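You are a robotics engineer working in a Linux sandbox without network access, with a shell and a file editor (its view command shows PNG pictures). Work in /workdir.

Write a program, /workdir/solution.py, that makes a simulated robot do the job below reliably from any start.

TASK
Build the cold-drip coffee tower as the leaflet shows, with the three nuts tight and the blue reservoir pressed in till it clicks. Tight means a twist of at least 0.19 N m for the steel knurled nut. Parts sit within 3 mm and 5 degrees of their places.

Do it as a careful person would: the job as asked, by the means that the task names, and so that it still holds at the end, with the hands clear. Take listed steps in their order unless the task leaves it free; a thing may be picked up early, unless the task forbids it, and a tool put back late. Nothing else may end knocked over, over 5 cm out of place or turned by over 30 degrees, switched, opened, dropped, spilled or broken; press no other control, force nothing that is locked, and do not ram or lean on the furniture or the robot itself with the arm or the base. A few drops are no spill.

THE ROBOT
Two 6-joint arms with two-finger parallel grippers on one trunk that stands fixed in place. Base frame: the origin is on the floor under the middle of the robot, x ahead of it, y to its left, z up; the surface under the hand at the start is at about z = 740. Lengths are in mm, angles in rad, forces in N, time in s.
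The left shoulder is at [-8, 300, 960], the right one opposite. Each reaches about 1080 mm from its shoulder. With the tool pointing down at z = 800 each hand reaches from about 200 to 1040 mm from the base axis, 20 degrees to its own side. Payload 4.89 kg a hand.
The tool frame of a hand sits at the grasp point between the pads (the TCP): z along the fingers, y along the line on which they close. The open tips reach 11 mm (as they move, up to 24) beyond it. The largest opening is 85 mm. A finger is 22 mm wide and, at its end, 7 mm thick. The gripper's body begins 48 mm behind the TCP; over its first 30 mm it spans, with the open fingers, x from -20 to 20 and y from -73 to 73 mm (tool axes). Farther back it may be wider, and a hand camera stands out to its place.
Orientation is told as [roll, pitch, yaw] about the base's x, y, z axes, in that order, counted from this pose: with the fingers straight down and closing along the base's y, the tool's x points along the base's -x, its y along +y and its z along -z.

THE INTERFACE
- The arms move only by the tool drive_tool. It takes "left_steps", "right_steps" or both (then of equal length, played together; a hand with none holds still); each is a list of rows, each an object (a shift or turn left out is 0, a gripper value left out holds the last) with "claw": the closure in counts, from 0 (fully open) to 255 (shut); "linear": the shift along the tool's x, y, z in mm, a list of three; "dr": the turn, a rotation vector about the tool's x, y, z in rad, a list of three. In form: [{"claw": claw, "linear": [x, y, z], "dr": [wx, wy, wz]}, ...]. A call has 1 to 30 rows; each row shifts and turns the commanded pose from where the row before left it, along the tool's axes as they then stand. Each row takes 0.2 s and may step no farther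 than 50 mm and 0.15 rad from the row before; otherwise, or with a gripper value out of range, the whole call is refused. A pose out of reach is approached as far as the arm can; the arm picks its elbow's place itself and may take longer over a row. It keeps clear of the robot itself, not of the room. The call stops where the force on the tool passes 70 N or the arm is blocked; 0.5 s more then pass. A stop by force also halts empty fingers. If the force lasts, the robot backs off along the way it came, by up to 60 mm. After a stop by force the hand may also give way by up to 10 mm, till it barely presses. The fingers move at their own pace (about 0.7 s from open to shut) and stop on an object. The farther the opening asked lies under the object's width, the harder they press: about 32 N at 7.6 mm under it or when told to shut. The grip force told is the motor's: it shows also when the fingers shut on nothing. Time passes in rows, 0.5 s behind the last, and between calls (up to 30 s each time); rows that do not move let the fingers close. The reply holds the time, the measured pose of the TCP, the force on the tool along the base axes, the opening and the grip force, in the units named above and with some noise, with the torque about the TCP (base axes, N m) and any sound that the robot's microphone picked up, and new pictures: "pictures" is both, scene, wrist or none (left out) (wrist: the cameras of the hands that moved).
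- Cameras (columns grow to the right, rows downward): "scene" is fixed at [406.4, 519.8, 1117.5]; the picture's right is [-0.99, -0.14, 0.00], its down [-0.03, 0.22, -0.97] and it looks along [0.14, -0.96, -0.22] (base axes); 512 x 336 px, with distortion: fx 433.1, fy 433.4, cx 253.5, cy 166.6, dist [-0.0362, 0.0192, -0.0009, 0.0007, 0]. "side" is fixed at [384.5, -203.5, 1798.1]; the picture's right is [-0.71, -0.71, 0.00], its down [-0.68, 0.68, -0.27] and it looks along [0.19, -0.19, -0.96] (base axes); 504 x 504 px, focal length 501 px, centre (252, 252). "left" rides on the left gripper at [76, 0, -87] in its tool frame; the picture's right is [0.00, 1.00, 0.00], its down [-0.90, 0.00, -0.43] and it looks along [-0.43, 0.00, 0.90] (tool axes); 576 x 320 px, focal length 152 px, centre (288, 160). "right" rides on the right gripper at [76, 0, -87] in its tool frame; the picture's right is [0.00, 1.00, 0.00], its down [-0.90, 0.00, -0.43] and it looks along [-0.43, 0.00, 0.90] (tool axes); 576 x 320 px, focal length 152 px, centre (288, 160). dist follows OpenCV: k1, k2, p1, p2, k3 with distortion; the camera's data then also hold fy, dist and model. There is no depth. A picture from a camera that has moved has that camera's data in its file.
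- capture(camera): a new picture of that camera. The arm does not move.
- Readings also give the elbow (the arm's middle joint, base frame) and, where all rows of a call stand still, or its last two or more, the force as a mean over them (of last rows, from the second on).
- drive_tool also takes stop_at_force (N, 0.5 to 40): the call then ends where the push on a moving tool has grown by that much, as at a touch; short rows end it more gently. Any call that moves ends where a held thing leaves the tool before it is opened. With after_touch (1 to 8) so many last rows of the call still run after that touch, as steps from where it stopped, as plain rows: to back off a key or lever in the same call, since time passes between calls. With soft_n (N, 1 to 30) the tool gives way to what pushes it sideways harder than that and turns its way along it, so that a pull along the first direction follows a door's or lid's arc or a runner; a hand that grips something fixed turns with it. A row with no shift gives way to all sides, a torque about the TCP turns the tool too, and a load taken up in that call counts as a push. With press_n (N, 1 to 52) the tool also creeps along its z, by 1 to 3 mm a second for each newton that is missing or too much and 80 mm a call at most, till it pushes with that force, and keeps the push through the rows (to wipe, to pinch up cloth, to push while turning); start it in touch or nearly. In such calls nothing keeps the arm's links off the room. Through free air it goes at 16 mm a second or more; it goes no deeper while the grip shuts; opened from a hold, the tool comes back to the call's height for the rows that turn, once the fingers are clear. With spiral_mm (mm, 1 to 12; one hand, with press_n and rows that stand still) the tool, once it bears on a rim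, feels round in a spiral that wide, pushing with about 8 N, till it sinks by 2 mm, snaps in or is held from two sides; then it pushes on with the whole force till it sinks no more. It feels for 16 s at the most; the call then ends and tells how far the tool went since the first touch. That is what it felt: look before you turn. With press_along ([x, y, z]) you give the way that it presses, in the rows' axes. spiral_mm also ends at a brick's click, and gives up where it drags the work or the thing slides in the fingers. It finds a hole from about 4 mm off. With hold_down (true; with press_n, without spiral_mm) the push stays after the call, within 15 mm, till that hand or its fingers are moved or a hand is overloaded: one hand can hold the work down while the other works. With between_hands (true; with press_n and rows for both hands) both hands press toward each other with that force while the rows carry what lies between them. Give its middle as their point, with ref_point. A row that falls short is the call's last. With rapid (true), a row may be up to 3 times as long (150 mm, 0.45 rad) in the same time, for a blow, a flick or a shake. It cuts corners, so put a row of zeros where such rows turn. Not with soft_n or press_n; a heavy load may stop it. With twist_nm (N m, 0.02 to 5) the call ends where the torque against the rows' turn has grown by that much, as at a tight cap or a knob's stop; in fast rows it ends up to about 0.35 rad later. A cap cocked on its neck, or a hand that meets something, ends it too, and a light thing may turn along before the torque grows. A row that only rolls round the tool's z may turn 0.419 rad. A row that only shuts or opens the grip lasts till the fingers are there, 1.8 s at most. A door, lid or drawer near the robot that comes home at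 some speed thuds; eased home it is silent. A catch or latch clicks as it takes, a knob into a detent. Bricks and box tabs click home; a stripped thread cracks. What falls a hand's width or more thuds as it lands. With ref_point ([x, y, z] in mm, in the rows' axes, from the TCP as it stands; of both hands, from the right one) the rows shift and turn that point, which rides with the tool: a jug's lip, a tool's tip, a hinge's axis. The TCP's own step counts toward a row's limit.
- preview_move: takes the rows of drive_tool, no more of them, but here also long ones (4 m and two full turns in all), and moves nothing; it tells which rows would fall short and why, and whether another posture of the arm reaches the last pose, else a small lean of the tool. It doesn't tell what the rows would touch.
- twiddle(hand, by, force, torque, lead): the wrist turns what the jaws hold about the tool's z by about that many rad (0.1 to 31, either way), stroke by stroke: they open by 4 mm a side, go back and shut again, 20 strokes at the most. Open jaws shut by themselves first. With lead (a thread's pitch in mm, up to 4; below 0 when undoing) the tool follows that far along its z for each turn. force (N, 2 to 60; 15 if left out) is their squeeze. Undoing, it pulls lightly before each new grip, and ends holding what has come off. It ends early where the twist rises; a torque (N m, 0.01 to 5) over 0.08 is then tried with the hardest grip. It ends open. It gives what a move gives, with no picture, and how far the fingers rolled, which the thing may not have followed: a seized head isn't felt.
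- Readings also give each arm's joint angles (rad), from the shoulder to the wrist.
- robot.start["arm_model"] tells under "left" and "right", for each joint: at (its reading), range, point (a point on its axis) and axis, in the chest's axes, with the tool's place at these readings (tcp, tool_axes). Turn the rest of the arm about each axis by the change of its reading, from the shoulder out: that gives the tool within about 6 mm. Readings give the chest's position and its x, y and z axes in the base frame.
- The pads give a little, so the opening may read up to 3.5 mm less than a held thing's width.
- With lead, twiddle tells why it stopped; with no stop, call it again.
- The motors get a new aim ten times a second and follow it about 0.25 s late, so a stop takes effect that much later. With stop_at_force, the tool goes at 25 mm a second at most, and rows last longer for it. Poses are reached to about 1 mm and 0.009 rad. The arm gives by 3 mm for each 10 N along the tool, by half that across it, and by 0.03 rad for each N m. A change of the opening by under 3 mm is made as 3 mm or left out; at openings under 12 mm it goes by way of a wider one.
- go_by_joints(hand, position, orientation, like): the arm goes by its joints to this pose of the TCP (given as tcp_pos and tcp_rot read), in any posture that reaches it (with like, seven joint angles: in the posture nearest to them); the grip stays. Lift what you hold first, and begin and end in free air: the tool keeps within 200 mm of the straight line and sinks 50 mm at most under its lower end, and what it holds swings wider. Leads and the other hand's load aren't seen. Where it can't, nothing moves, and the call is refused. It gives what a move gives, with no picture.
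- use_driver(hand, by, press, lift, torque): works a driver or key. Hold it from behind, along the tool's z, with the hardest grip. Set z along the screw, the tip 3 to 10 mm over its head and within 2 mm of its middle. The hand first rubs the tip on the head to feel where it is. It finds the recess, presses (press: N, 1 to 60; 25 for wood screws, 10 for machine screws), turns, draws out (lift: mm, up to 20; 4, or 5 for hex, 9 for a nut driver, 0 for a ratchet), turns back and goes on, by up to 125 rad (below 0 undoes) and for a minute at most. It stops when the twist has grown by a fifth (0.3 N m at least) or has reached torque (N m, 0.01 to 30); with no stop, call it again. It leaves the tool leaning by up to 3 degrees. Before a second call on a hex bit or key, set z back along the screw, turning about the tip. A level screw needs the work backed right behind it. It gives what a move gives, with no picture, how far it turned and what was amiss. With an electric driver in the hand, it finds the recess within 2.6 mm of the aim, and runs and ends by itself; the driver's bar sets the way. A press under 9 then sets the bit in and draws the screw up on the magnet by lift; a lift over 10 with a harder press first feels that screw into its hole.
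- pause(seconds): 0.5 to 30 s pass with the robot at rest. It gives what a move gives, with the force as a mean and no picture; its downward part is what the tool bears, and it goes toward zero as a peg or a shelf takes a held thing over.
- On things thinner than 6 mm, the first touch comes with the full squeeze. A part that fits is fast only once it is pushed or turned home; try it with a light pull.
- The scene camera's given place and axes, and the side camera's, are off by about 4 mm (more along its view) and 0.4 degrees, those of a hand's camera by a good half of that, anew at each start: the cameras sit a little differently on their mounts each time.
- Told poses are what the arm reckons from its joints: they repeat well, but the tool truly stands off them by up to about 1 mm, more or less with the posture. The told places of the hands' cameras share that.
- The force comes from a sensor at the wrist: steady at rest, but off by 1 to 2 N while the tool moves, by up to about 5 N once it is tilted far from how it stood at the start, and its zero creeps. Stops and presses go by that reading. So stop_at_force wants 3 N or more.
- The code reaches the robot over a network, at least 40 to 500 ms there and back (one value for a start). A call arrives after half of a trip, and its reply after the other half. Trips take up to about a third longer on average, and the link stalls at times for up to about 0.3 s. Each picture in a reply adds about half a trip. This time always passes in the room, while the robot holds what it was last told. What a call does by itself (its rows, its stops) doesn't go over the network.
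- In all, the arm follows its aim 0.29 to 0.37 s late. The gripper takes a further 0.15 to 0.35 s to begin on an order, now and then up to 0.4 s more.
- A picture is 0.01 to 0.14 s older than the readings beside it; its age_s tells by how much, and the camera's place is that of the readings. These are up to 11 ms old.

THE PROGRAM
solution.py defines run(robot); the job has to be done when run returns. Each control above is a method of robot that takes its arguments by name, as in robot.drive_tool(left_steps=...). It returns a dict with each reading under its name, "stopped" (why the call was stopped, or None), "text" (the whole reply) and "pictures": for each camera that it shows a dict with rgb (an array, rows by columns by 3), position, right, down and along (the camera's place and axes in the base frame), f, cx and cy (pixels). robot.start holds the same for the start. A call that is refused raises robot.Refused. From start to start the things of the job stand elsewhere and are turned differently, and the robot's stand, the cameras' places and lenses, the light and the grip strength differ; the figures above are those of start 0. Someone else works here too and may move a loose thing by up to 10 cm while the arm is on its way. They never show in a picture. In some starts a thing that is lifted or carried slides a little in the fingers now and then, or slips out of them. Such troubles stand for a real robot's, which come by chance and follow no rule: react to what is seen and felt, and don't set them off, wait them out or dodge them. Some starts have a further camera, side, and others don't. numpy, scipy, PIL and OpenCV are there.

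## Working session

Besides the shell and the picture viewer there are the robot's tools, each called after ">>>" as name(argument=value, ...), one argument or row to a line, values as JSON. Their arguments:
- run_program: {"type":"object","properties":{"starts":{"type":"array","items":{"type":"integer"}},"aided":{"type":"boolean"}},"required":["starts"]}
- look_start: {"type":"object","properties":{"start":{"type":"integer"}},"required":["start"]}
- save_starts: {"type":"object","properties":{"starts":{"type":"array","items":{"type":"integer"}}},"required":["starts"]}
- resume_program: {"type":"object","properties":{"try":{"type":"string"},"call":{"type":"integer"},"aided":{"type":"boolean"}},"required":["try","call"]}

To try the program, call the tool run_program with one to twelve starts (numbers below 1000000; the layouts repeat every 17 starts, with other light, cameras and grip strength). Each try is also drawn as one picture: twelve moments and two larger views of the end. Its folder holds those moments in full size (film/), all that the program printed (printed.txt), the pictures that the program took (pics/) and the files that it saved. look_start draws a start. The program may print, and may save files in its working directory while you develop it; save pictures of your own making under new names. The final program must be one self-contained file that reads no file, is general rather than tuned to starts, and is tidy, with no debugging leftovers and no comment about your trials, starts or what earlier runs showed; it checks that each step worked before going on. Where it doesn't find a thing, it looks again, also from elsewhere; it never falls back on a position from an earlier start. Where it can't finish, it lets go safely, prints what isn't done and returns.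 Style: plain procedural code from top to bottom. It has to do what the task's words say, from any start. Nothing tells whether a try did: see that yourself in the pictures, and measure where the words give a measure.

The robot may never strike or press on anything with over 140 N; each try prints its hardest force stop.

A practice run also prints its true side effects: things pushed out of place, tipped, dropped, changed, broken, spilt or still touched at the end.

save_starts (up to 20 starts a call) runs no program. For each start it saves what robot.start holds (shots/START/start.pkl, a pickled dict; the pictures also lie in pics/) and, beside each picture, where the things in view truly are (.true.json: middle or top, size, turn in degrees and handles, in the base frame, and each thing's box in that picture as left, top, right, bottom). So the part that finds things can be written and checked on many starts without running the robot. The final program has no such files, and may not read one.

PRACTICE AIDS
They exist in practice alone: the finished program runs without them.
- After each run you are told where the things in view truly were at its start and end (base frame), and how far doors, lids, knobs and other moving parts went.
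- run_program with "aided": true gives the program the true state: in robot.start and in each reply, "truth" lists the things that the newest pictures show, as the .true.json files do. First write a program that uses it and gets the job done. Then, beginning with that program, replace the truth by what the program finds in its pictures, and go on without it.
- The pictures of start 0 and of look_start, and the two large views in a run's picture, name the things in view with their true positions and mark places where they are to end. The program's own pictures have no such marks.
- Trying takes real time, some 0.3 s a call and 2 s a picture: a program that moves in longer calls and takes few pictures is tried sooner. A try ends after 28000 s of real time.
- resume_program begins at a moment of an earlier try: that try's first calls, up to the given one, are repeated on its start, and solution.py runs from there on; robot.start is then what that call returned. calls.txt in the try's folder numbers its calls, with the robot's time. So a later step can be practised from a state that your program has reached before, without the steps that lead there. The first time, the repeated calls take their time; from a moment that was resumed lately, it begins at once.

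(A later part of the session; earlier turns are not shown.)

>>> run_program(
  starts=[12,7,9,15],
  aided=true,
)

```text
start 12: the program ran to its end; ended at 1707 s after 595 calls; force stops 0; side effects: none; picture: runs/016_start12/film.png
truly, at the start (base frame, mm): coffee carafe middle [424.0, -251.0, 776.0], turned 4.0 degrees; copper sleeve middle [510.0, -429.0, 794.0], turned -97.0 degrees; copper sleeve middle [503.0, -476.0, 794.0], turned -97.0 degrees; copper sleeve middle [497.0, -523.0, 794.0], turned -97.0 degrees; three-armed plate middle [896.0, -202.0, 746.0], turned -90.0 degrees; copper sleeve middle [564.0, -437.0, 794.0], turned -97.0 degrees; copper sleeve middle [558.0, -483.0, 794.0], turned -97.0 degrees; copper sleeve middle [552.0, -530.0, 794.0], turned -97.0 degrees; three-armed plate middle [903.0, -364.0, 746.0], turned -93.0 degrees; grounds cylinder middle [584.0, -268.0, 771.0], turned 151.0 degrees; white stone filter middle [559.0, -360.0, 757.0], turned -33.0 degrees; black drip spreader middle [712.0, -526.0, 749.0], turned -22.0 degrees; brass dripper middle [685.0, -350.0, 761.0], turned 171.0 degrees; walnut reservoir cover middle [702.0, -443.0, 754.0], turned -85.0 degrees; steel knurled nut middle [916.0, -530.0, 749.0], turned -137.0 degrees; steel knurled nut middle [433.0, -340.0, 749.0], turned 148.0 degrees
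truly, at the end (base frame, mm): coffee carafe middle [732.0, -195.0, 790.0], turned 6.0 degrees; copper sleeve middle [704.0, -243.0, 900.0], turned -68.0 degrees; copper sleeve middle [790.0, -196.0, 900.0], turned -19.0 degrees; copper sleeve middle [704.0, -244.0, 804.0], turned -54.0 degrees; three-armed plate middle [726.0, -183.0, 852.0], turned 29.0 degrees; copper sleeve middle [789.0, -196.0, 804.0], turned -9.0 degrees; copper sleeve middle [706.0, -146.0, 900.0], turned -53.0 degrees; copper sleeve middle [706.0, -146.0, 804.0], turned -4.0 degrees; three-armed plate middle [726.0, -184.0, 948.0], turned 29.0 degrees; grounds cylinder middle [733.0, -196.0, 873.0], turned 150.0 degrees; white stone filter middle [732.0, -196.0, 879.0], turned -17.0 degrees; black drip spreader middle [732.0, -196.0, 907.0], turned 59.0 degrees; brass dripper middle [733.0, -196.0, 951.0], turned -166.0 degrees; walnut reservoir cover middle [733.0, -195.0, 1046.0], turned -42.0 degrees; steel knurled nut middle [789.0, -195.0, 963.0], turned 99.0 degrees; steel knurled nut middle [706.0, -146.0, 963.0], turned -3.0 degrees

start 7: the program ran to its end; ended at 1588 s after 523 calls; force stops 0; side effects: none; picture: runs/016_start7/film.png
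truly, at the start (base frame, mm): coffee carafe middle [473.0, -279.0, 776.0], turned -178.0 degrees; copper sleeve middle [362.0, -524.0, 794.0], turned -91.0 degrees; copper sleeve middle [361.0, -571.0, 794.0], turned -91.0 degrees; copper sleeve middle [360.0, -618.0, 794.0], turned -91.0 degrees; three-armed plate middle [798.0, -301.0, 746.0], turned -93.0 degrees; copper sleeve middle [417.0, -525.0, 794.0], turned -91.0 degrees; copper sleeve middle [416.0, -572.0, 794.0], turned -91.0 degrees; copper sleeve middle [415.0, -619.0, 794.0], turned -91.0 degrees; three-armed plate middle [794.0, -476.0, 746.0], turned -83.0 degrees; grounds cylinder middle [773.0, -377.0, 771.0], turned 11.0 degrees; white stone filter middle [361.0, -334.0, 757.0], turned -65.0 degrees; black drip spreader middle [783.0, -619.0, 749.0], turned -60.0 degrees; brass dripper middle [626.0, -645.0, 761.0], turned -103.0 degrees; walnut reservoir cover middle [596.0, -480.0, 754.0], turned -98.0 degrees; steel knurled nut middle [541.0, -418.0, 749.0], turned 92.0 degrees; steel knurled nut middle [514.0, -507.0, 749.0], turned -164.0 degrees
truly, at the end (base frame, mm): coffee carafe middle [632.0, -294.0, 790.0], turned -178.0 degrees; copper sleeve middle [605.0, -246.0, 804.0], turned 14.0 degrees; copper sleeve middle [605.0, -343.0, 900.0], turned -46.0 degrees; copper sleeve middle [689.0, -294.0, 900.0], turned -23.0 degrees; three-armed plate middle [648.0, -294.0, 948.0], turned -89.0 degrees; copper sleeve middle [605.0, -343.0, 804.0], turned 8.0 degrees; copper sleeve middle [689.0, -294.0, 804.0], turned 73.0 degrees; copper sleeve middle [605.0, -246.0, 900.0], turned -43.0 degrees; three-armed plate middle [647.0, -295.0, 852.0], turned -90.0 degrees; grounds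 cylinder middle [633.0, -295.0, 873.0], turned 11.0 degrees; white stone filter middle [634.0, -295.0, 879.0], turned -52.0 degrees; black drip spreader middle [634.0, -294.0, 907.0], turned 13.0 degrees; brass dripper middle [605.0, -666.0, 757.0], turned -45.0 degrees; walnut reservoir cover middle [596.0, -480.0, 754.0], turned -98.0 degrees; steel knurled nut middle [606.0, -343.0, 963.0], turned -77.0 degrees; steel knurled nut middle [689.0, -294.0, 963.0], turned 48.0 degrees
dripper: stopped in row 4 (right hand): the held thing left the tool; the commanded pose is now the measured one
dripper: no grip on a dripper is free
dripper: no grip on a dripper is free
dripper: no grip on a dripper is free
dripper: no grip on a dripper is free
CRASH SystemExit('dev abort')

start 9: the program ran to its end; ended at 1855 s after 653 calls; force stops 0; side effects: none; picture: runs/016_start9/film.png
truly, at the start (base frame, mm): coffee carafe middle [489.0, -334.0, 776.0], turned 14.0 degrees; copper sleeve middle [267.0, -402.0, 794.0], turned -94.0 degrees; copper sleeve middle [264.0, -449.0, 794.0], turned -94.0 degrees; copper sleeve middle [261.0, -496.0, 794.0], turned -94.0 degrees; three-armed plate middle [696.0, -192.0, 746.0], turned -101.0 degrees; copper sleeve middle [322.0, -405.0, 794.0], turned -94.0 degrees; copper sleeve middle [319.0, -452.0, 794.0], turned -94.0 degrees; copper sleeve middle [316.0, -499.0, 794.0], turned -94.0 degrees; three-armed plate middle [706.0, -406.0, 746.0], turned -90.0 degrees; grounds cylinder middle [459.0, -446.0, 771.0], turned 20.0 degrees; white stone filter middle [360.0, -184.0, 757.0], turned -14.0 degrees; black drip spreader middle [417.0, -539.0, 749.0], turned -40.0 degrees; brass dripper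 middle [542.0, -439.0, 761.0], turned -114.0 degrees; walnut reservoir cover middle [290.0, -300.0, 754.0], turned 150.0 degrees; steel knurled nut middle [386.0, -430.0, 749.0], turned -73.0 degrees; steel knurled nut middle [703.0, -506.0, 749.0], turned -97.0 degrees
truly, at the end (base frame, mm): coffee carafe middle [532.0, -195.0, 790.0], turned 13.0 degrees; copper sleeve middle [505.0, -243.0, 804.0], turned 55.0 degrees; copper sleeve middle [505.0, -146.0, 900.0], turned -68.0 degrees; copper sleeve middle [506.0, -146.0, 804.0], turned 78.0 degrees; three-armed plate middle [527.0, -182.0, 948.0], turned 29.0 degrees; copper sleeve middle [504.0, -243.0, 900.0], turned -67.0 degrees; copper sleeve middle [589.0, -195.0, 900.0], turned -95.0 degrees; copper sleeve middle [589.0, -195.0, 804.0], turned 104.0 degrees; three-armed plate middle [547.0, -195.0, 852.0], turned -91.0 degrees; grounds cylinder middle [533.0, -196.0, 873.0], turned 94.0 degrees; white stone filter middle [532.0, -196.0, 879.0], turned -32.0 degrees; black drip spreader middle [532.0, -195.0, 907.0], turned 34.0 degrees; brass dripper middle [534.0, -194.0, 951.0], turned -87.0 degrees; walnut reservoir cover middle [534.0, -194.0, 1046.0], turned 168.0 degrees; steel knurled nut middle [589.0, -195.0, 963.0], turned 145.0 degrees; steel knurled nut middle [505.0, -243.0, 963.0], turned 171.0 degrees

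start 15: the program ran to its end; ended at 263 s after 72 calls; force stops 0; side effects: none; picture: runs/016_start15/film.png
truly, at the start (base frame, mm): coffee carafe middle [496.0, -264.0, 776.0], turned 127.0 degrees; copper sleeve middle [444.0, -452.0, 794.0], turned -80.0 degrees; copper sleeve middle [452.0, -498.0, 794.0], turned -80.0 degrees; copper sleeve middle [460.0, -544.0, 794.0], turned -80.0 degrees; three-armed plate middle [906.0, -181.0, 746.0], turned -105.0 degrees; copper sleeve middle [498.0, -442.0, 794.0], turned -80.0 degrees; copper sleeve middle [506.0, -489.0, 794.0], turned -80.0 degrees; copper sleeve middle [514.0, -535.0, 794.0], turned -80.0 degrees; three-armed plate middle [908.0, -385.0, 746.0], turned 105.0 degrees; grounds cylinder middle [859.0, -330.0, 771.0], turned -82.0 degrees; white stone filter middle [610.0, -351.0, 757.0], turned -160.0 degrees; black drip spreader middle [654.0, -541.0, 749.0], turned 16.0 degrees; brass dripper middle [722.0, -513.0, 761.0], turned 161.0 degrees; walnut reservoir cover middle [698.0, -441.0, 754.0], turned -85.0 degrees; steel knurled nut middle [590.0, -531.0, 749.0], turned -13.0 degrees; steel knurled nut middle [705.0, -349.0, 749.0], turned -135.0 degrees
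truly, at the end (base frame, mm): coffee carafe middle [751.0, -184.0, 798.0], turned 123.0 degrees; copper sleeve middle [444.0, -452.0, 794.0], turned -80.0 degrees; copper sleeve middle [452.0, -498.0, 794.0], turned -80.0 degrees; copper sleeve middle [460.0, -544.0, 794.0], turned -80.0 degrees; three-armed plate middle [906.0, -181.0, 746.0], turned -105.0 degrees; copper sleeve middle [498.0, -442.0, 794.0], turned -80.0 degrees; copper sleeve middle [506.0, -489.0, 794.0], turned -80.0 degrees; copper sleeve middle [514.0, -535.0, 794.0], turned -80.0 degrees; three-armed plate middle [908.0, -385.0, 746.0], turned 105.0 degrees; grounds cylinder middle [859.0, -330.0, 771.0], turned -82.0 degrees; white stone filter middle [610.0, -351.0, 757.0], turned -160.0 degrees; black drip spreader middle [654.0, -541.0, 749.0], turned 16.0 degrees; brass dripper middle [722.0, -513.0, 761.0], turned 161.0 degrees; walnut reservoir cover middle [698.0, -441.0, 754.0], turned -85.0 degrees; steel knurled nut middle [590.0, -531.0, 749.0], turned -13.0 degrees; steel knurled nut middle [705.0, -349.0, 749.0], turned -135.0 degrees
carafe: stopped in row 14 (right hand): the held thing left the tool; the commanded pose is now the measured one
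carafe: no grip on a carafe is free
carafe: no grip on a carafe is free
carafe: no grip on a carafe is free
carafe: no grip on a carafe is free
CRASH SystemExit('dev abort')
```

```bash
cd /workdir; ./lg 016_start12 12 12 2600;  ./lg 016_start12 15 17 1700; for r in 12 9 7; do echo; awk '/^== step/{s=$3} /poke/{n[s]++} /down.*T/{w[s]++} END{for(i=0;i<18;i++) printf "%d/%d ",n[i],w[i]}' runs/016_start$r/log.txt; grep -h "seated" runs/016_start$r/log.txt | awk '{printf "%s ",$2}'; done
```

```text
# 12 call 417;nut final 0 10/10 [433 -339 740] t=878 p94; cf .66 .63 .74 [-.1 -.1 -0] p95; cf .58 .57 .67 [-.1 -.1 -0]; grip gap 23.2 of 24.6 [-.17 -.06 0] p96; ih .79 .79 [-.1 0 -.1] p97; ih .77 .76 [0 0 0]; tw .65 [.3 -.5 0] [.001 0 .002] p98; ih .73 .73 [0 0 0]; tw .65 [0 .3 .2] [.002 -.001 -.001]; seat [.1 .2 .7]; twiddle [704.7 -145.2 992.9] None right_mean force: [.11, .18, .17] | right_moment: [-.01, -.01, .01] | right_finger_gap: 35.6 | fingers rolled: 18.326 | strokes: 7; twiddle [704.9 -145.9 990.1] None right_mean force: [-.07, -.2, .16] | right_moment: [.03, -.03, .01] | right_finger_gap: 35.3 | fingers rolled: 15.708 | strokes: 6; twiddle [704.3 -145.6 989.4] the twist at the wrist rose to the torque asked for right_mean force: [-.1, -.21, .01] | right_moment: [.05, -.05, .0] | right_finger_gap: 35.6 | fingers rolled: 6.318 | strokes: 5 | stopped: the twist at the wrist rose to the torque asked for; opened 30.4 [-.1 -.22 .01] p99; tw .65 [0 .4 .2] [.002 -.002 .001]; seated .71 .69 [.1 .3 0] TRUE [.4 0 0] t0;


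# 15 call 509;dripper final 0 10/8 [686 -349 740] t=1535 p116; cf .80 .79 .88 [.1 .1 0] p117; cf .77 .78 .86 [-.3 -.1 -0]; grip gap 34.1 of 34 [.12 -.33 .2] p118; ih .93 .94 [.1 0 0] p119; ih .90 .89 [0 0 0]; tw .59 [.2 -.4 -0] [.001 -.001 .001]; receiver .72 [0 0 .1] p120; ih .88 .90 [0 0 0]; tw .58 [0 .6 .4] [.003 -.001 -.001]; receiver .68 [0 -.1 0];[.2 .2 -5.5];d3.6;d-.3T; seat [.4 .5 -.3]; opened 40.3 [-.3 -.44 -.23] p121; tw .57 [.1 .1 -0] [.003 -.001 -.002]; seated .76 .74 [.5 -.3 .4] TRUE [0 -1 0] t0;
# 16 call 535 p122 p123 p124 p125;search bar1.26 rac1.00 cov1.24 res1.06t90 [];reservoir final 90 10/10 [937 -389 768] t=1602 p126; cf .64 .66 .81 [-.3 0 -.2] p127; cf .64 .65 .85 [-.4 -.2 -.2]; grip gap 55.5 of 56 [-.26 -.25 -.32] p128; ih .93 .94 [.2 -.2 -.4] p129; ih .91 .92 [0 0 .1]; tw .56 [-.9 -.1 .5] [-.001 .001 .002]; receiver .70 [.1 .2 -0] p130; ih .91 .93 [.1 0 .1]; tw .59 [-.4 -.2 .5] [-.001 .001 -0]; receiver .60 [.7 -.5 .3];[.1 .2 -6.2];d1.6T; seat [-.2 0 1.6]; press [718 -198.9 999.4] None right_mean force: [2.99, 1.1, 26.4] | right_moment: [.11, -.48, -.27] | right_finger_gap: 55.5 | heard: snap; opened 62.3 [-.08 1.19 -.36] p131; tw .29 [.4 -.3 .1] [0 0 -.002]; seated .79 .80 [1.4 .1 .6] ;
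# 17 call 570;cover final 15 10/10 [703 -442 740] t=1660 p132; cf .76 .76 .84 [-.6 -.2 -.1] p133; cf .73 .75 .87 [-.2 -.3 -.2]; grip gap 17.7 of 17.6 [.05 -.21 -.2] p134; ih .98 .99 [.2 -.1 -.2] p135; ih .61 .98 [.1 0 .1] [.5 .2 -5.2] -.002; tw .56 [.7 .3 .4] [.001 0 .002]; receiver .52 [.4 0 -0] p136; ih 1.01 1.01 [.1 0 0]; tw .56 [.3 .1 .3] [.002 -.001 -.002]; receiver .63 [.6 .1 -.4];[.5 .4 -6.4];d-.1T; seat [.4 .6 -.1]; opened 23.6 [.16 -.18 -.28] p137; tw .54 [.2 .1 .2] [.002 -.002 0]; seated .77 .80 [.4 .6 -.3] TRUE [.1 0 .5] t0;


1/1 1/2 1/1 1/1 1/1 1/1 1/0 1/1 1/1 1/1 3/1 1/1 0/0 0/0 0/0 1/1 1/1 1/1 0.88 0.64 0.79 0.78 0.72 0.60 0.00 0.80 0.75 0.75 0.76 0.65 0.71 0.65 0.70 0.76 0.79 0.77 
1/1 1/1 1/1 1/1 1/13 1/1 1/0 1/1 1/2 1/1 1/1 1/1 0/0 0/0 0/0 1/1 1/1 1/1 0.87 0.68 0.72 0.72 0.69 0.58 0.00 0.76 0.65 0.74 0.71 0.70 0.69 0.69 0.70 0.76 0.73 0.68 
1/1 1/1 1/1 3/2 3/1 1/1 1/0 1/1 1/1 1/1 1/1 1/2 0/0 0/0 0/0 0/0 0/0 0/0 0.88 0.73 0.63 0.66 0.63 0.69 0.00 0.80 0.65 0.68 0.67 0.71 0.62 0.80 0.65 
```

View /workdir/runs/016_start12/film.png

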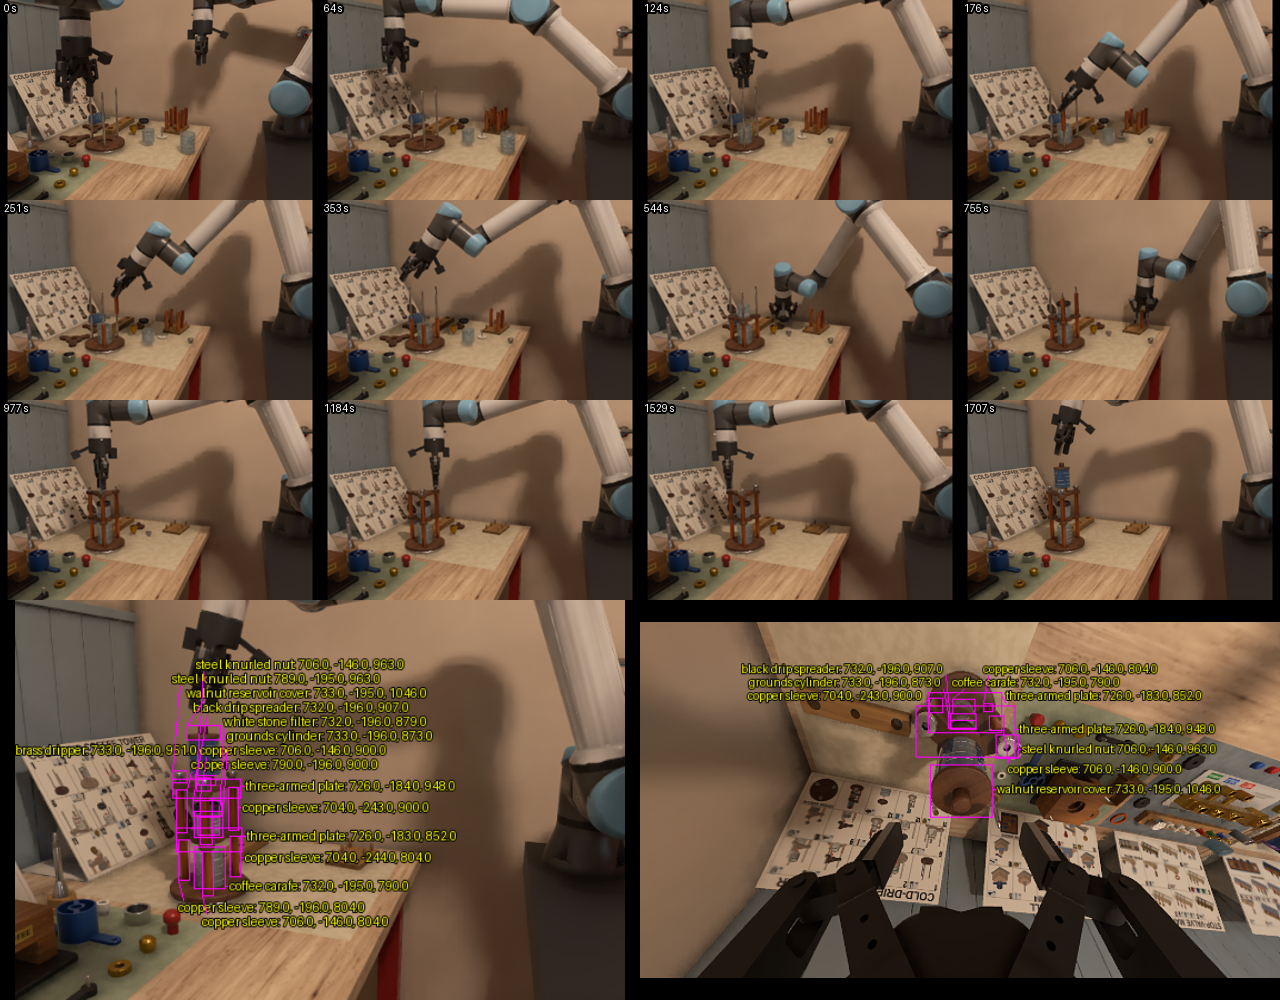

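```bash
cd /workdir && ls && wc -l src/*.py && cat src/00_head.py src/05_parts.py src/10_arm.py src/20_move.py
```

```text
__pycache__
ba.pkl
ba.py
base.py
cal.py
col.py
cols.pkl
data
dev_geo.py
dev_hooks.py
dev_main.py
dev_peek.py
dev_prev.py
dev_track.py
dims.py
dims2.py
ed.py
fake.py
fing.pkl
fing.py
fitcol.py
geo.py
kin.py
label.py
labels.pkl
lg
lib.py
mk
par.sh
pics
plotc.py
rp.py
runs
sc.py
shots
showf.py
solution.py
src
start0
tfake.py
tfind.py
tinh.py
towers.pkl
towers.py
tplan.py
tr.py
v
viz.py
   87 src/00_head.py
  131 src/05_parts.py
  129 src/10_arm.py
   81 src/20_move.py
   64 src/25_route.py
  172 src/30_see.py
  293 src/35_find.py
   83 src/40_world.py
  183 src/45_look.py
  111 src/50_plan.py
  282 src/60_act.py
  173 src/70_run.py
 1789 total
"""Builds the cold-drip coffee tower with the right arm, guided by its wrist camera and force sensor."""
from functools import lru_cache
from itertools import product

import cv2
import numpy as np
from scipy.ndimage import gaussian_filter, map_coordinates
from scipy.optimize import least_squares
from scipy.sparse.csgraph import dijkstra
from scipy.spatial import ConvexHull
from scipy.spatial.transform import Rotation

UP = np.array([0.0, 0.0, 1.0])
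TABLE = 740.0
POINTING_DOWN = np.diag([-1.0, 1.0, -1.0])


class Trouble(Exception):
    """A step did not work out."""


# ---------------------------------------------------------------- frames

def frame(position=(0, 0, 0), axes=None):
    result = np.eye(4)
    result[:3, 3] = position
    if axes is not None:
        result[:3, :3] = axes
    return result


def turn(vector):
    return Rotation.from_rotvec(vector).as_matrix()


def turn_vector(axes):
    return Rotation.from_matrix(axes).as_rotvec()


def unit(vector):
    return vector / np.maximum(np.linalg.norm(vector, axis=-1, keepdims=True), 1e-9)


def carry(pose, points):
    """Takes points from a pose's own frame to the outer frame."""
    return np.asarray(points, float) @ pose[:3, :3].T + pose[:3, 3]


def shifted(pose, shift):
    return frame(pose[:3, 3] + shift, pose[:3, :3])


def spun(pose, degrees):
    """The pose turned about its own z."""
    return pose @ frame(axes=turn(np.radians(degrees) * UP))


def tool_axes(yaw, lean):
    """Fingers down and turned by yaw; a positive lean (degrees) lowers the camera's side."""
    return turn(np.radians(yaw) * UP) @ turn([0, -np.radians(lean), 0]) @ POINTING_DOWN


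def axes_along(axis):
    """The least turn that takes z to this axis."""
    cross = np.cross(UP, unit(axis))
    if np.linalg.norm(cross) < 1e-6:
        return np.eye(3) if axis[2] > 0 else np.diag([1.0, -1.0, -1.0])
    return turn(unit(cross) * np.arctan2(np.linalg.norm(cross), unit(axis)[2]))


def between(start, end, share):
    return frame(start[:3, 3] + share * (end[:3, 3] - start[:3, 3]),
                 start[:3, :3] @ turn(share * turn_vector(start[:3, :3].T @ end[:3, :3])))


def apart(one, other):
    """Distance in mm and angle in rad between two poses."""
    return np.linalg.norm(one[:3, 3] - other[:3, 3]), np.linalg.norm(turn_vector(one[:3, :3].T @ other[:3, :3]))


def line(start, end, step=12.0, angle=0.08):
    """Poses along the straight way from start to end, without the start."""
    distance, rotation = apart(start, end)
    count = int(np.ceil(max(distance / step, rotation / angle, 1e-6)))
    return [between(start, end, (k + 1) / count) for k in range(count)]


# ---------------------------------------------------------------- the kit

# Turned parts, the right way up: their steps (radius, from, to) and the mouths of their bores (radius, height).
STEPS = {
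    "carafe": [(28, 0, 72)],
    "sleeve": [(8, 0, 84)],
    "cylinder": [(11.5, 0, 16), (25, 16, 62)],
    "filter": [(20.3, 0, 6), (2.7, 6, 25), (5.8, 25, 35)],
    "spreader": [(20, 0, 6.5), (26, 6.5, 18)],
    "nut": [(7.5, 0, 9), (12.3, 9, 19)],
    "dripper": [(2.3, 0, 11), (10.5, 11, 24), (17, 24, 41.5)],
    "reservoir": [(8, 0, 12), (28, 12, 78)],
    "cover": [(22, 0, 6.5), (29, 6.5, 12), (8.8, 12, 27.5)]}
MOUTHS = {"sleeve": [(5.0, 0), (5.0, 84)], "spreader": [(20.7, 18)], "nut": [(3.8, 0), (3.8, 19)], "dripper": [(8.6, 41.5)],
          "reservoir": [(25, 78)]}
CYLINDER_BORE = 22.0
SPIGOTS = {"cylinder": 16, "dripper": 24, "reservoir": 12}
ROD_CIRCLE, ROD_TOP, BASE_TOP = 56.0, 226.5, 20.2
ARMS = [spun(frame(), angle) @ frame([ROD_CIRCLE, 0, 0]) for angle in (0, 120, 240)]
BAR_HOLES = [frame([x, 0, 0]) for x in (-85, 0, 85)]
RACK_PEGS = [frame([x, y, 0]) for x in (-47, 0, 47) for y in (-27.5, 27.5)]
KIT = ["bar", "rack", "carafe", "cylinder", "filter", "spreader", "dripper", "reservoir", "cover"] \
    + 6 * ["sleeve"] + 2 * ["plate"] + 3 * ["nut"]


def block(pose, half_sizes):
    return {"round": False, "pose": pose, "half": np.array(half_sizes, float)}


def drum(pose, radius, low, high, bore=-np.inf):
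    return {"round": True, "pose": pose @ frame([0, 0, (low + high) / 2]), "bore": bore,
            "half": np.array([radius, radius, (high - low) / 2])}


SOLIDS = {kind: [drum(frame(), *step) for step in steps] for kind, steps in STEPS.items()}
SOLIDS["plate"] = [drum(frame(), 31.3, 0, 12)] + [drum(arm, 13.4, 0, 12) for arm in ARMS] \
    + [block(arm @ frame([-16, 0, 6]), (16, 13.4, 6)) for arm in ARMS]
SOLIDS["tower"] = [drum(frame(), 74.9, 0, BASE_TOP)] + [drum(arm, 4, BASE_TOP, ROD_TOP) for arm in ARMS]
SOLIDS["bar"] = [block(frame([0, 0, 13]), (112.5, 24, 13))]
SOLIDS["rack"] = [block(frame([0, 0, 6]), (62.3, 42.3, 6))]
HOLES = {kind: [(frame([0, 0, height]), radius) for radius, height in MOUTHS.get(kind, [])] for kind in SOLIDS}
HOLES["plate"] = [(shifted(place, height * UP), radius) for height in (0, 12)
                  for place, radius in [(frame(), 12.7)] + [(arm, 4.7) for arm in ARMS]]
HOLES["tower"] = [(frame(BASE_TOP * UP), 29.3)]
HOLES["bar"] = [(shifted(hole, 26 * UP), radius) for hole, radius in zip(BAR_HOLES, (12.5, 8.8, 12.5))]


def solids_at(kind, pose):
    return [dict(solid, pose=pose @ solid["pose"]) for solid in SOLIDS[kind]]


def distance_to(solid, points):
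    local = np.abs((points - solid["pose"][:3, 3]) @ solid["pose"][:3, :3])
    if solid["round"]:
        radial = np.hypot(local[..., 0], local[..., 1])
        over = np.stack([np.maximum(radial - solid["half"][1], solid["bore"] - radial), local[..., 2] - solid["half"][2]], -1)
    else:
        over = local - solid["half"]
    return np.linalg.norm(np.maximum(over, 0), axis=-1) + np.minimum(over.max(-1), 0)


def first_hit(solid, eye, points, grown=0.0):
    """At which share of the way from the eye to each point the solid begins; infinite where it is missed."""
    axes, half = solid["pose"][:3, :3], solid["half"] + grown
    start, way = (eye - solid["pose"][:3, 3]) @ axes, (points - eye) @ axes + 1e-9
    near, far = (-np.sign(way) * half - start) / way, (np.sign(way) * half - start) / way
    if solid["round"]:
        square = (way[..., :2] ** 2).sum(-1)
        middle = -(way[..., :2] @ start[:2]) / square
        spread = middle ** 2 - (start[:2] @ start[:2] - half[0] ** 2) / square
        spread = np.where(spread > 0, np.sqrt(np.abs(spread)), -1.0)
        near[..., :2], far[..., :2] = (middle - spread)[..., None], (middle + spread)[..., None]
    near, far = near.max(-1), far.min(-1)
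    return np.where((near < far) & (far > 0), near, np.inf)


def ring(radius, spacing=3.0):
    """Unit vectors round a circle of this radius."""
    angles = np.linspace(0, 2 * np.pi, int(np.clip(2 * np.pi * radius / spacing, 12, 72)), endpoint=False)
    return np.c_[np.cos(angles), np.sin(angles), 0 * angles]


def creases(kind):
    """Points on the sharp edges of a kind of thing, each with the edge's direction and the way out of the thing."""
    rows = []
    for solid in SOLIDS[kind]:
        length, width, height = solid["half"]
        if solid["round"]:
            out = ring(length)
            rim = out * length
        else:
            sides = [([x, sign * width, 0], [0, sign, 0]) for sign in (-1, 1) for x in np.arange(2 - length, length, 4)] \
                + [([sign * length, y, 0], [sign, 0, 0]) for sign in (-1, 1) for y in np.arange(2 - width, width, 4)]
            rim, out = np.array(sides, float).transpose(1, 0, 2)
        for sign in (-1, 1):
            beside = carry(solid["pose"], rim + 0.5 * out + sign * (height - 0.5) * UP)
            bare = np.min([distance_to(other, beside) for other in SOLIDS[kind]], 0) > 0.1
            ways = out @ solid["pose"][:3, :3].T
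            rows.append(np.stack([carry(solid["pose"], rim + sign * height * UP), np.cross(UP, ways), ways], 1)[bare])
    for place, radius in HOLES[kind]:
        out = ring(radius, 2.0)
        rows.append(np.stack([place[:3, 3] + radius * out, np.cross(UP, out), -out], 1))
    return np.concatenate(rows)


CREASES = {kind: creases(kind) for kind in SOLIDS}


def outline(kind, pose, eye):
    """The edge points of a thing that face the eye, with their directions and ways out."""
    rows, local_eye = [CREASES[kind]], carry(np.linalg.inv(pose), eye)
    for solid in SOLIDS[kind]:
        radius, _, height = solid["half"]
        toward = (local_eye - solid["pose"][:3, 3]) * [1, 1, 0]
        share = radius / max(np.linalg.norm(toward), 1e-6)
        if solid["round"] and share < 0.9 and kind != "plate":
            levels = np.linspace(1.5 - height, height - 1.5, int(min(2 * height / 3 + 1, 36)))[:, None]
            for sign in (-1, 1):
                out = share * unit(toward) + sign * np.sqrt(1 - share ** 2) * np.cross(UP, unit(toward))
                points = solid["pose"][:3, 3] + radius * out + levels * UP
                rows.append(np.stack([points, 0 * points + UP, 0 * points + out], 1))
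    rows = np.concatenate(rows)
    seen = np.min([first_hit(solid, local_eye, rows[:, 0], -0.25) for solid in SOLIDS[kind]], 0) >= 1
    for place, radius in HOLES[kind] if kind == "plate" else ():
        rim = rows[:, 0] - place[:3, 3]
        far_face = rim + (local_eye - rows[:, 0]) * 12 / max(abs(local_eye[2] - place[2, 3]), 12)
        seen |= (np.linalg.norm(rim, axis=1) < radius + 0.1) & (np.linalg.norm(far_face[:, :2], axis=1) < radius - 0.5)
    rows = rows[seen] @ pose[:3, :3].T
    return rows[:, 0] + pose[:3, 3], rows[:, 1], rows[:, 2]


# ---------------------------------------------------------------- the arm's shape and reach

SHOULDER = np.array([60.0, -420.0, 960.0])
UPPER_ARM, FOREARM, WRIST_SIDE, WRIST_LINK, HAND = 425.0, 392.0, 134.0, 100.0, 242.0
JOINT_LOW = np.array([-2.6, -1.5, 0.3, -1.05, 0.25, -2.98])
JOINT_HIGH = np.array([1.5, 1.85, 2.72, 4.6, 2.53, 2.98])


def joints_for(poses):
    """The right arm's six joint angles for each tool pose; NaN where it is out of reach."""
    poses = np.reshape(poses, (-1, 4, 4))
    x, z = poses[:, :3, 0], poses[:, :3, 2]
    wrist = poses[:, :3, 3] - HAND * z - SHOULDER
    with np.errstate(invalid="ignore"):
        pan = np.arctan2(wrist[:, 1], wrist[:, 0]) - np.arcsin(WRIST_SIDE / np.hypot(wrist[:, 0], wrist[:, 1]))
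        out = np.stack([np.cos(pan), np.sin(pan), 0 * pan], 1)
        side = np.cross(UP, out)
        link = unit(np.cross(z, side))
        end = wrist - WRIST_LINK * link
        reach, height = (end * out).sum(1), end[:, 2]
        elbow = np.arccos((reach ** 2 + height ** 2 - UPPER_ARM ** 2 - FOREARM ** 2) / (2 * UPPER_ARM * FOREARM))
        lift = np.arctan2(reach, height) - np.arctan2(FOREARM * np.sin(elbow), UPPER_ARM + FOREARM * np.cos(elbow))
        pitch = lift + elbow - np.arctan2(-link[:, 2], (link * out).sum(1))
        swing = np.arccos((z * side).sum(1))
        roll = np.arctan2((x * np.cross(link, z)).sum(1), -(x * link).sum(1))
        joints = np.stack([pan, lift, elbow, pitch, swing, roll], 1)
        good = ((joints >= JOINT_LOW) & (joints <= JOINT_HIGH)).all(1) & ((wrist * out).sum(1) > 90) & (reach > 60)
    joints[~good] = np.nan
    return joints


def arm_points(joints):
    """Elbow, forearm's end, the wrist's two bends, the arm's sideways axis and the tool poses for rows of angles."""
    pan, lift, elbow, pitch, swing, roll = np.reshape(joints, (-1, 6)).T[:, :, None]
    out = np.concatenate([np.cos(pan), np.sin(pan), 0 * pan], 1)
    side = np.cross(UP, out)
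    bend = SHOULDER + 7 * side + UPPER_ARM * (np.sin(lift) * out + np.cos(lift) * UP)
    end = bend + FOREARM * (np.sin(lift + elbow) * out + np.cos(lift + elbow) * UP)
    link = np.cos(lift + elbow - pitch) * out - np.sin(lift + elbow - pitch) * UP
    knuckle = end + (WRIST_SIDE - 7) * side
    wrist = knuckle + WRIST_LINK * link
    z = np.sin(swing) * np.cross(side, link) + np.cos(swing) * side
    x = -np.cos(roll) * link + np.sin(roll) * np.cross(link, z)
    poses = np.tile(np.eye(4), (len(x), 1, 1))
    poses[:, :3] = np.stack([x, np.cross(z, x), z, wrist + HAND * z], 2)
    return bend, end, knuckle, wrist, side, poses


def arm_balls(joints):
    """Balls (x, y, z, radius) that cover the arm's links with a margin."""
    bend, end, knuckle, wrist, side, poses = arm_points(joints)
    link, z = unit(wrist - knuckle), poses[:, :3, 2]
    rods = [(bend, bend + 140 * side, 72, 3), (bend, end, 52, 12), (end - 20 * side, knuckle, 52, 6),
            (knuckle - 10 * link, wrist + 10 * link, 52, 5), (wrist - 20 * z, wrist + 60 * z, 48, 4)]
    balls = [np.c_[a + share * (b - a), np.full(len(a), radius)]
             for a, b, radius, count in rods for share in np.linspace(0, 1, count)]
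    return np.stack(balls, 1)


def finger_tip(opening):
    """How far the finger tips reach beyond the TCP."""
    return np.sqrt(57.15 ** 2 - (opening / 2 - 5.5) ** 2) - 32.9


def box_balls(low, high, radius, step):
    """Balls along the faces of a box, inside it."""
    ticks = [np.linspace(a + radius, b - radius, int(np.ceil(max(b - a - 2 * radius, 0) / step)) + 1)
             for a, b in zip(low, high)]
    grid = np.stack(np.meshgrid(*ticks, indexing="ij"), -1).reshape(-1, 3)
    grid = grid[((grid == grid.min(0)) | (grid == grid.max(0))).any(1)]
    return np.c_[grid, np.full(len(grid), radius)]


def link_balls(start, end, half_width):
    """Balls for a flat finger link that runs between two (y, z) points."""
    count = int(np.hypot(*np.subtract(end, start)) / 6) + 2
    return np.array([[x, y, z, 7.0] for y, z in np.linspace(start, end, count) for x in (6 - half_width, half_width - 6)])


@lru_cache(maxsize=64)
def hand_balls(opening):
    """Balls that cover the gripper and its camera, in the tool frame."""
    pad, tip = opening / 2, finger_tip(opening)
    crank = 0.8 * (1 - opening / 85) - 0.12
    knuckle, heel = (pad + 7.7, tip - 47), (pad + 28, tip - 53)
    crank_end = (31 + 32 * np.cos(crank), -86 + 32 * np.sin(crank))
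    finger = np.concatenate([
        box_balls((-11, pad, tip - 37.5), (11, pad + 7.4, tip), 1.0, 5.5),
        box_balls((-8, pad + 7.5, tip - 44), (8, pad + 13.5, tip - 7.5), 3.0, 6),
        link_balls(knuckle, heel, 14), link_balls(heel, crank_end, 14), link_balls(crank_end, (31, -86), 8),
        link_balls(knuckle, (13.2, -80), 17), link_balls((13.2, -72), (13.2, -80), 20),
        link_balls((0, -56), (15, -56), 12), link_balls((15, -56), (36, -85), 12)])
    camera = box_balls((-15, -15, -15), (15, 15, 15), 4.0, 8)
    camera[:, :3] = camera[:, :3] @ turn([0, -0.444, 0]).T + [82.5, 0, -101]
    ring = [[31 * np.cos(a), 31 * np.sin(a), z, 9.0] for a in np.linspace(0, 2 * np.pi, 20, False) for z in (-110, -122)]
    trunk = [[0, 0, z, 41.0] for z in (-142, -155, -170)] + [[0, 0, -69, 20.0], [0, 0, -90, 27.0], [0, 0, -115, 36.0]]
    stalk = [[x, 0, -147 + 0.47 * x, 8.0] for x in (42, 50, 58, 66)]
    return np.concatenate([finger, finger * [1, -1, 1, 1], camera, ring, trunk, stalk,
                           box_balls((-55, -18, -126), (-29, 18, -86), 3.0, 7)])


def clearance(poses, balls, solids, enough=25.0):
    """For each tool pose, the least room between the solids and the arm with these balls on its tool."""
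    poses = np.reshape(poses, (-1, 4, 4))
    joints = joints_for(poses)
    good = ~np.isnan(joints[:, 0])
    result = np.full(len(poses), -99.0)
    if not good.any():
        return result
    poses = poses[good]
    hand = balls[:, :3] @ poses[:, :3, :3].transpose(0, 2, 1) + poses[:, None, :3, 3]
    arm = arm_balls(joints[good])
    radii = np.tile(np.r_[balls[:, 3], arm[0, :, 3]], len(poses))
    centres = np.concatenate([hand, arm[..., :3]], 1).reshape(-1, 3)
    lows, highs = (np.ascontiguousarray(centres.T + sign * (radii + enough), np.float32) for sign in (-1, 1))
    lowest_corner, highest_corner = lows.min(1), highs.max(1)
    gaps = np.full(len(radii), enough)
    for solid in solids:
        extent = np.abs(solid["pose"][:3, :3]) @ solid["half"]
        low, high = solid["pose"][:3, 3] - extent, solid["pose"][:3, 3] + extent
        if (low < highest_corner).all() and (high > lowest_corner).all():
            near = np.nonzero(((lows < np.float32(high)[:, None]) & (highs > np.float32(low)[:, None])).all(0))[0]
            if len(near):
                gaps[near] = np.minimum(gaps[near], distance_to(solid, centres[near]) - radii[near])
    room = gaps.reshape(len(poses), -1).min(1)
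    result[good] = room
    return result


# ---------------------------------------------------------------- moving

def tool_pose(reply, hand="right"):
    return frame(reply[hand + "_tcp_pos"],
                 Rotation.from_euler("xyz", reply[hand + "_tcp_rot"]).as_matrix() @ POINTING_DOWN)


def here(job):
    return tool_pose(job["reply"])


def force(job):
    return np.array(job["reply"].get("right_mean force", job["reply"]["right_force"]), float)


def gap(job):
    return job["reply"]["right_finger_gap"]


def claw_for(opening):
    return int(np.clip(round(255 * (1 - opening / 85)), 0, 255))


def rows_through(start, poses):
    rows = []
    for pose in poses:
        step = np.linalg.inv(start) @ pose
        rows.append({"linear": step[:3, 3].tolist(), "dr": turn_vector(step[:3, :3]).tolist()})
        start = pose
    return rows


def drive(job, rows, **options):
    """Plays rows on the right arm and tells why it was stopped, if it was.

    The commanded pose is never told, so it is reckoned along, and drawn toward the measured one the farther it goes."""
    for first in range(0, len(rows), 30):
        job["reply"] = job["robot"].drive_tool(right_steps=rows[first:first + 30], **options)
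        aims = [job["aim"]]
        for row in rows[first:first + 30]:
            aims.append(aims[-1] @ frame(row.get("linear", (0, 0, 0)), turn(row.get("dr", (0, 0, 0)))))
        if job["reply"]["stopped"]:
            way = [pose for start, end in zip(aims, aims[1:]) for pose in [start] + line(start, end, 0.3, 0.01)]
            aims.append(min(way, key=lambda pose: np.dot(apart(pose, here(job)), [1, 100])))
        gone, off = np.dot(apart(aims[0], aims[-1]), [1, 100]), np.dot(apart(aims[-1], here(job)), [1, 100])
        job["aim"] = between(aims[-1], here(job), 1.0 if off > 3 else min(0.3 * (gone > 0.01) + gone / 200, 0.8))
        if job["reply"]["stopped"]:
            break
    return job["reply"]["stopped"]


def follow(job, poses, rest=0, **options):
    """Goes through the poses in free air."""
    stopped = drive(job, rows_through(job["aim"], poses) + [{}] * rest, **options)
    if stopped:
        raise Trouble(stopped)


def move(job, goal, step=45.0, rest=0, **options):
    follow(job, line(job["aim"], goal, step, 0.14), rest, **options)


def nudged(job, shift):
    return shifted(job["aim"], shift)


def set_opening(job, opening):
    drive(job, [{"claw": claw_for(opening)}])


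def joint_line(start, end):
    """Poses, a row apart, along which all joints turn evenly from start to end."""
    first, last = joints_for([start, end])
    if np.isnan(first + last).any():
        return None
    fine = arm_points(np.linspace(first, last, 21))[-1]
    steps = np.array([apart(a, b) for a, b in zip(fine, fine[1:])])
    count = int(np.ceil(20 * max((steps / [42, 0.135]).max(), 1e-6)))
    return list(arm_points(np.linspace(first, last, count + 1))[-1][1:-1]) + [end]
```

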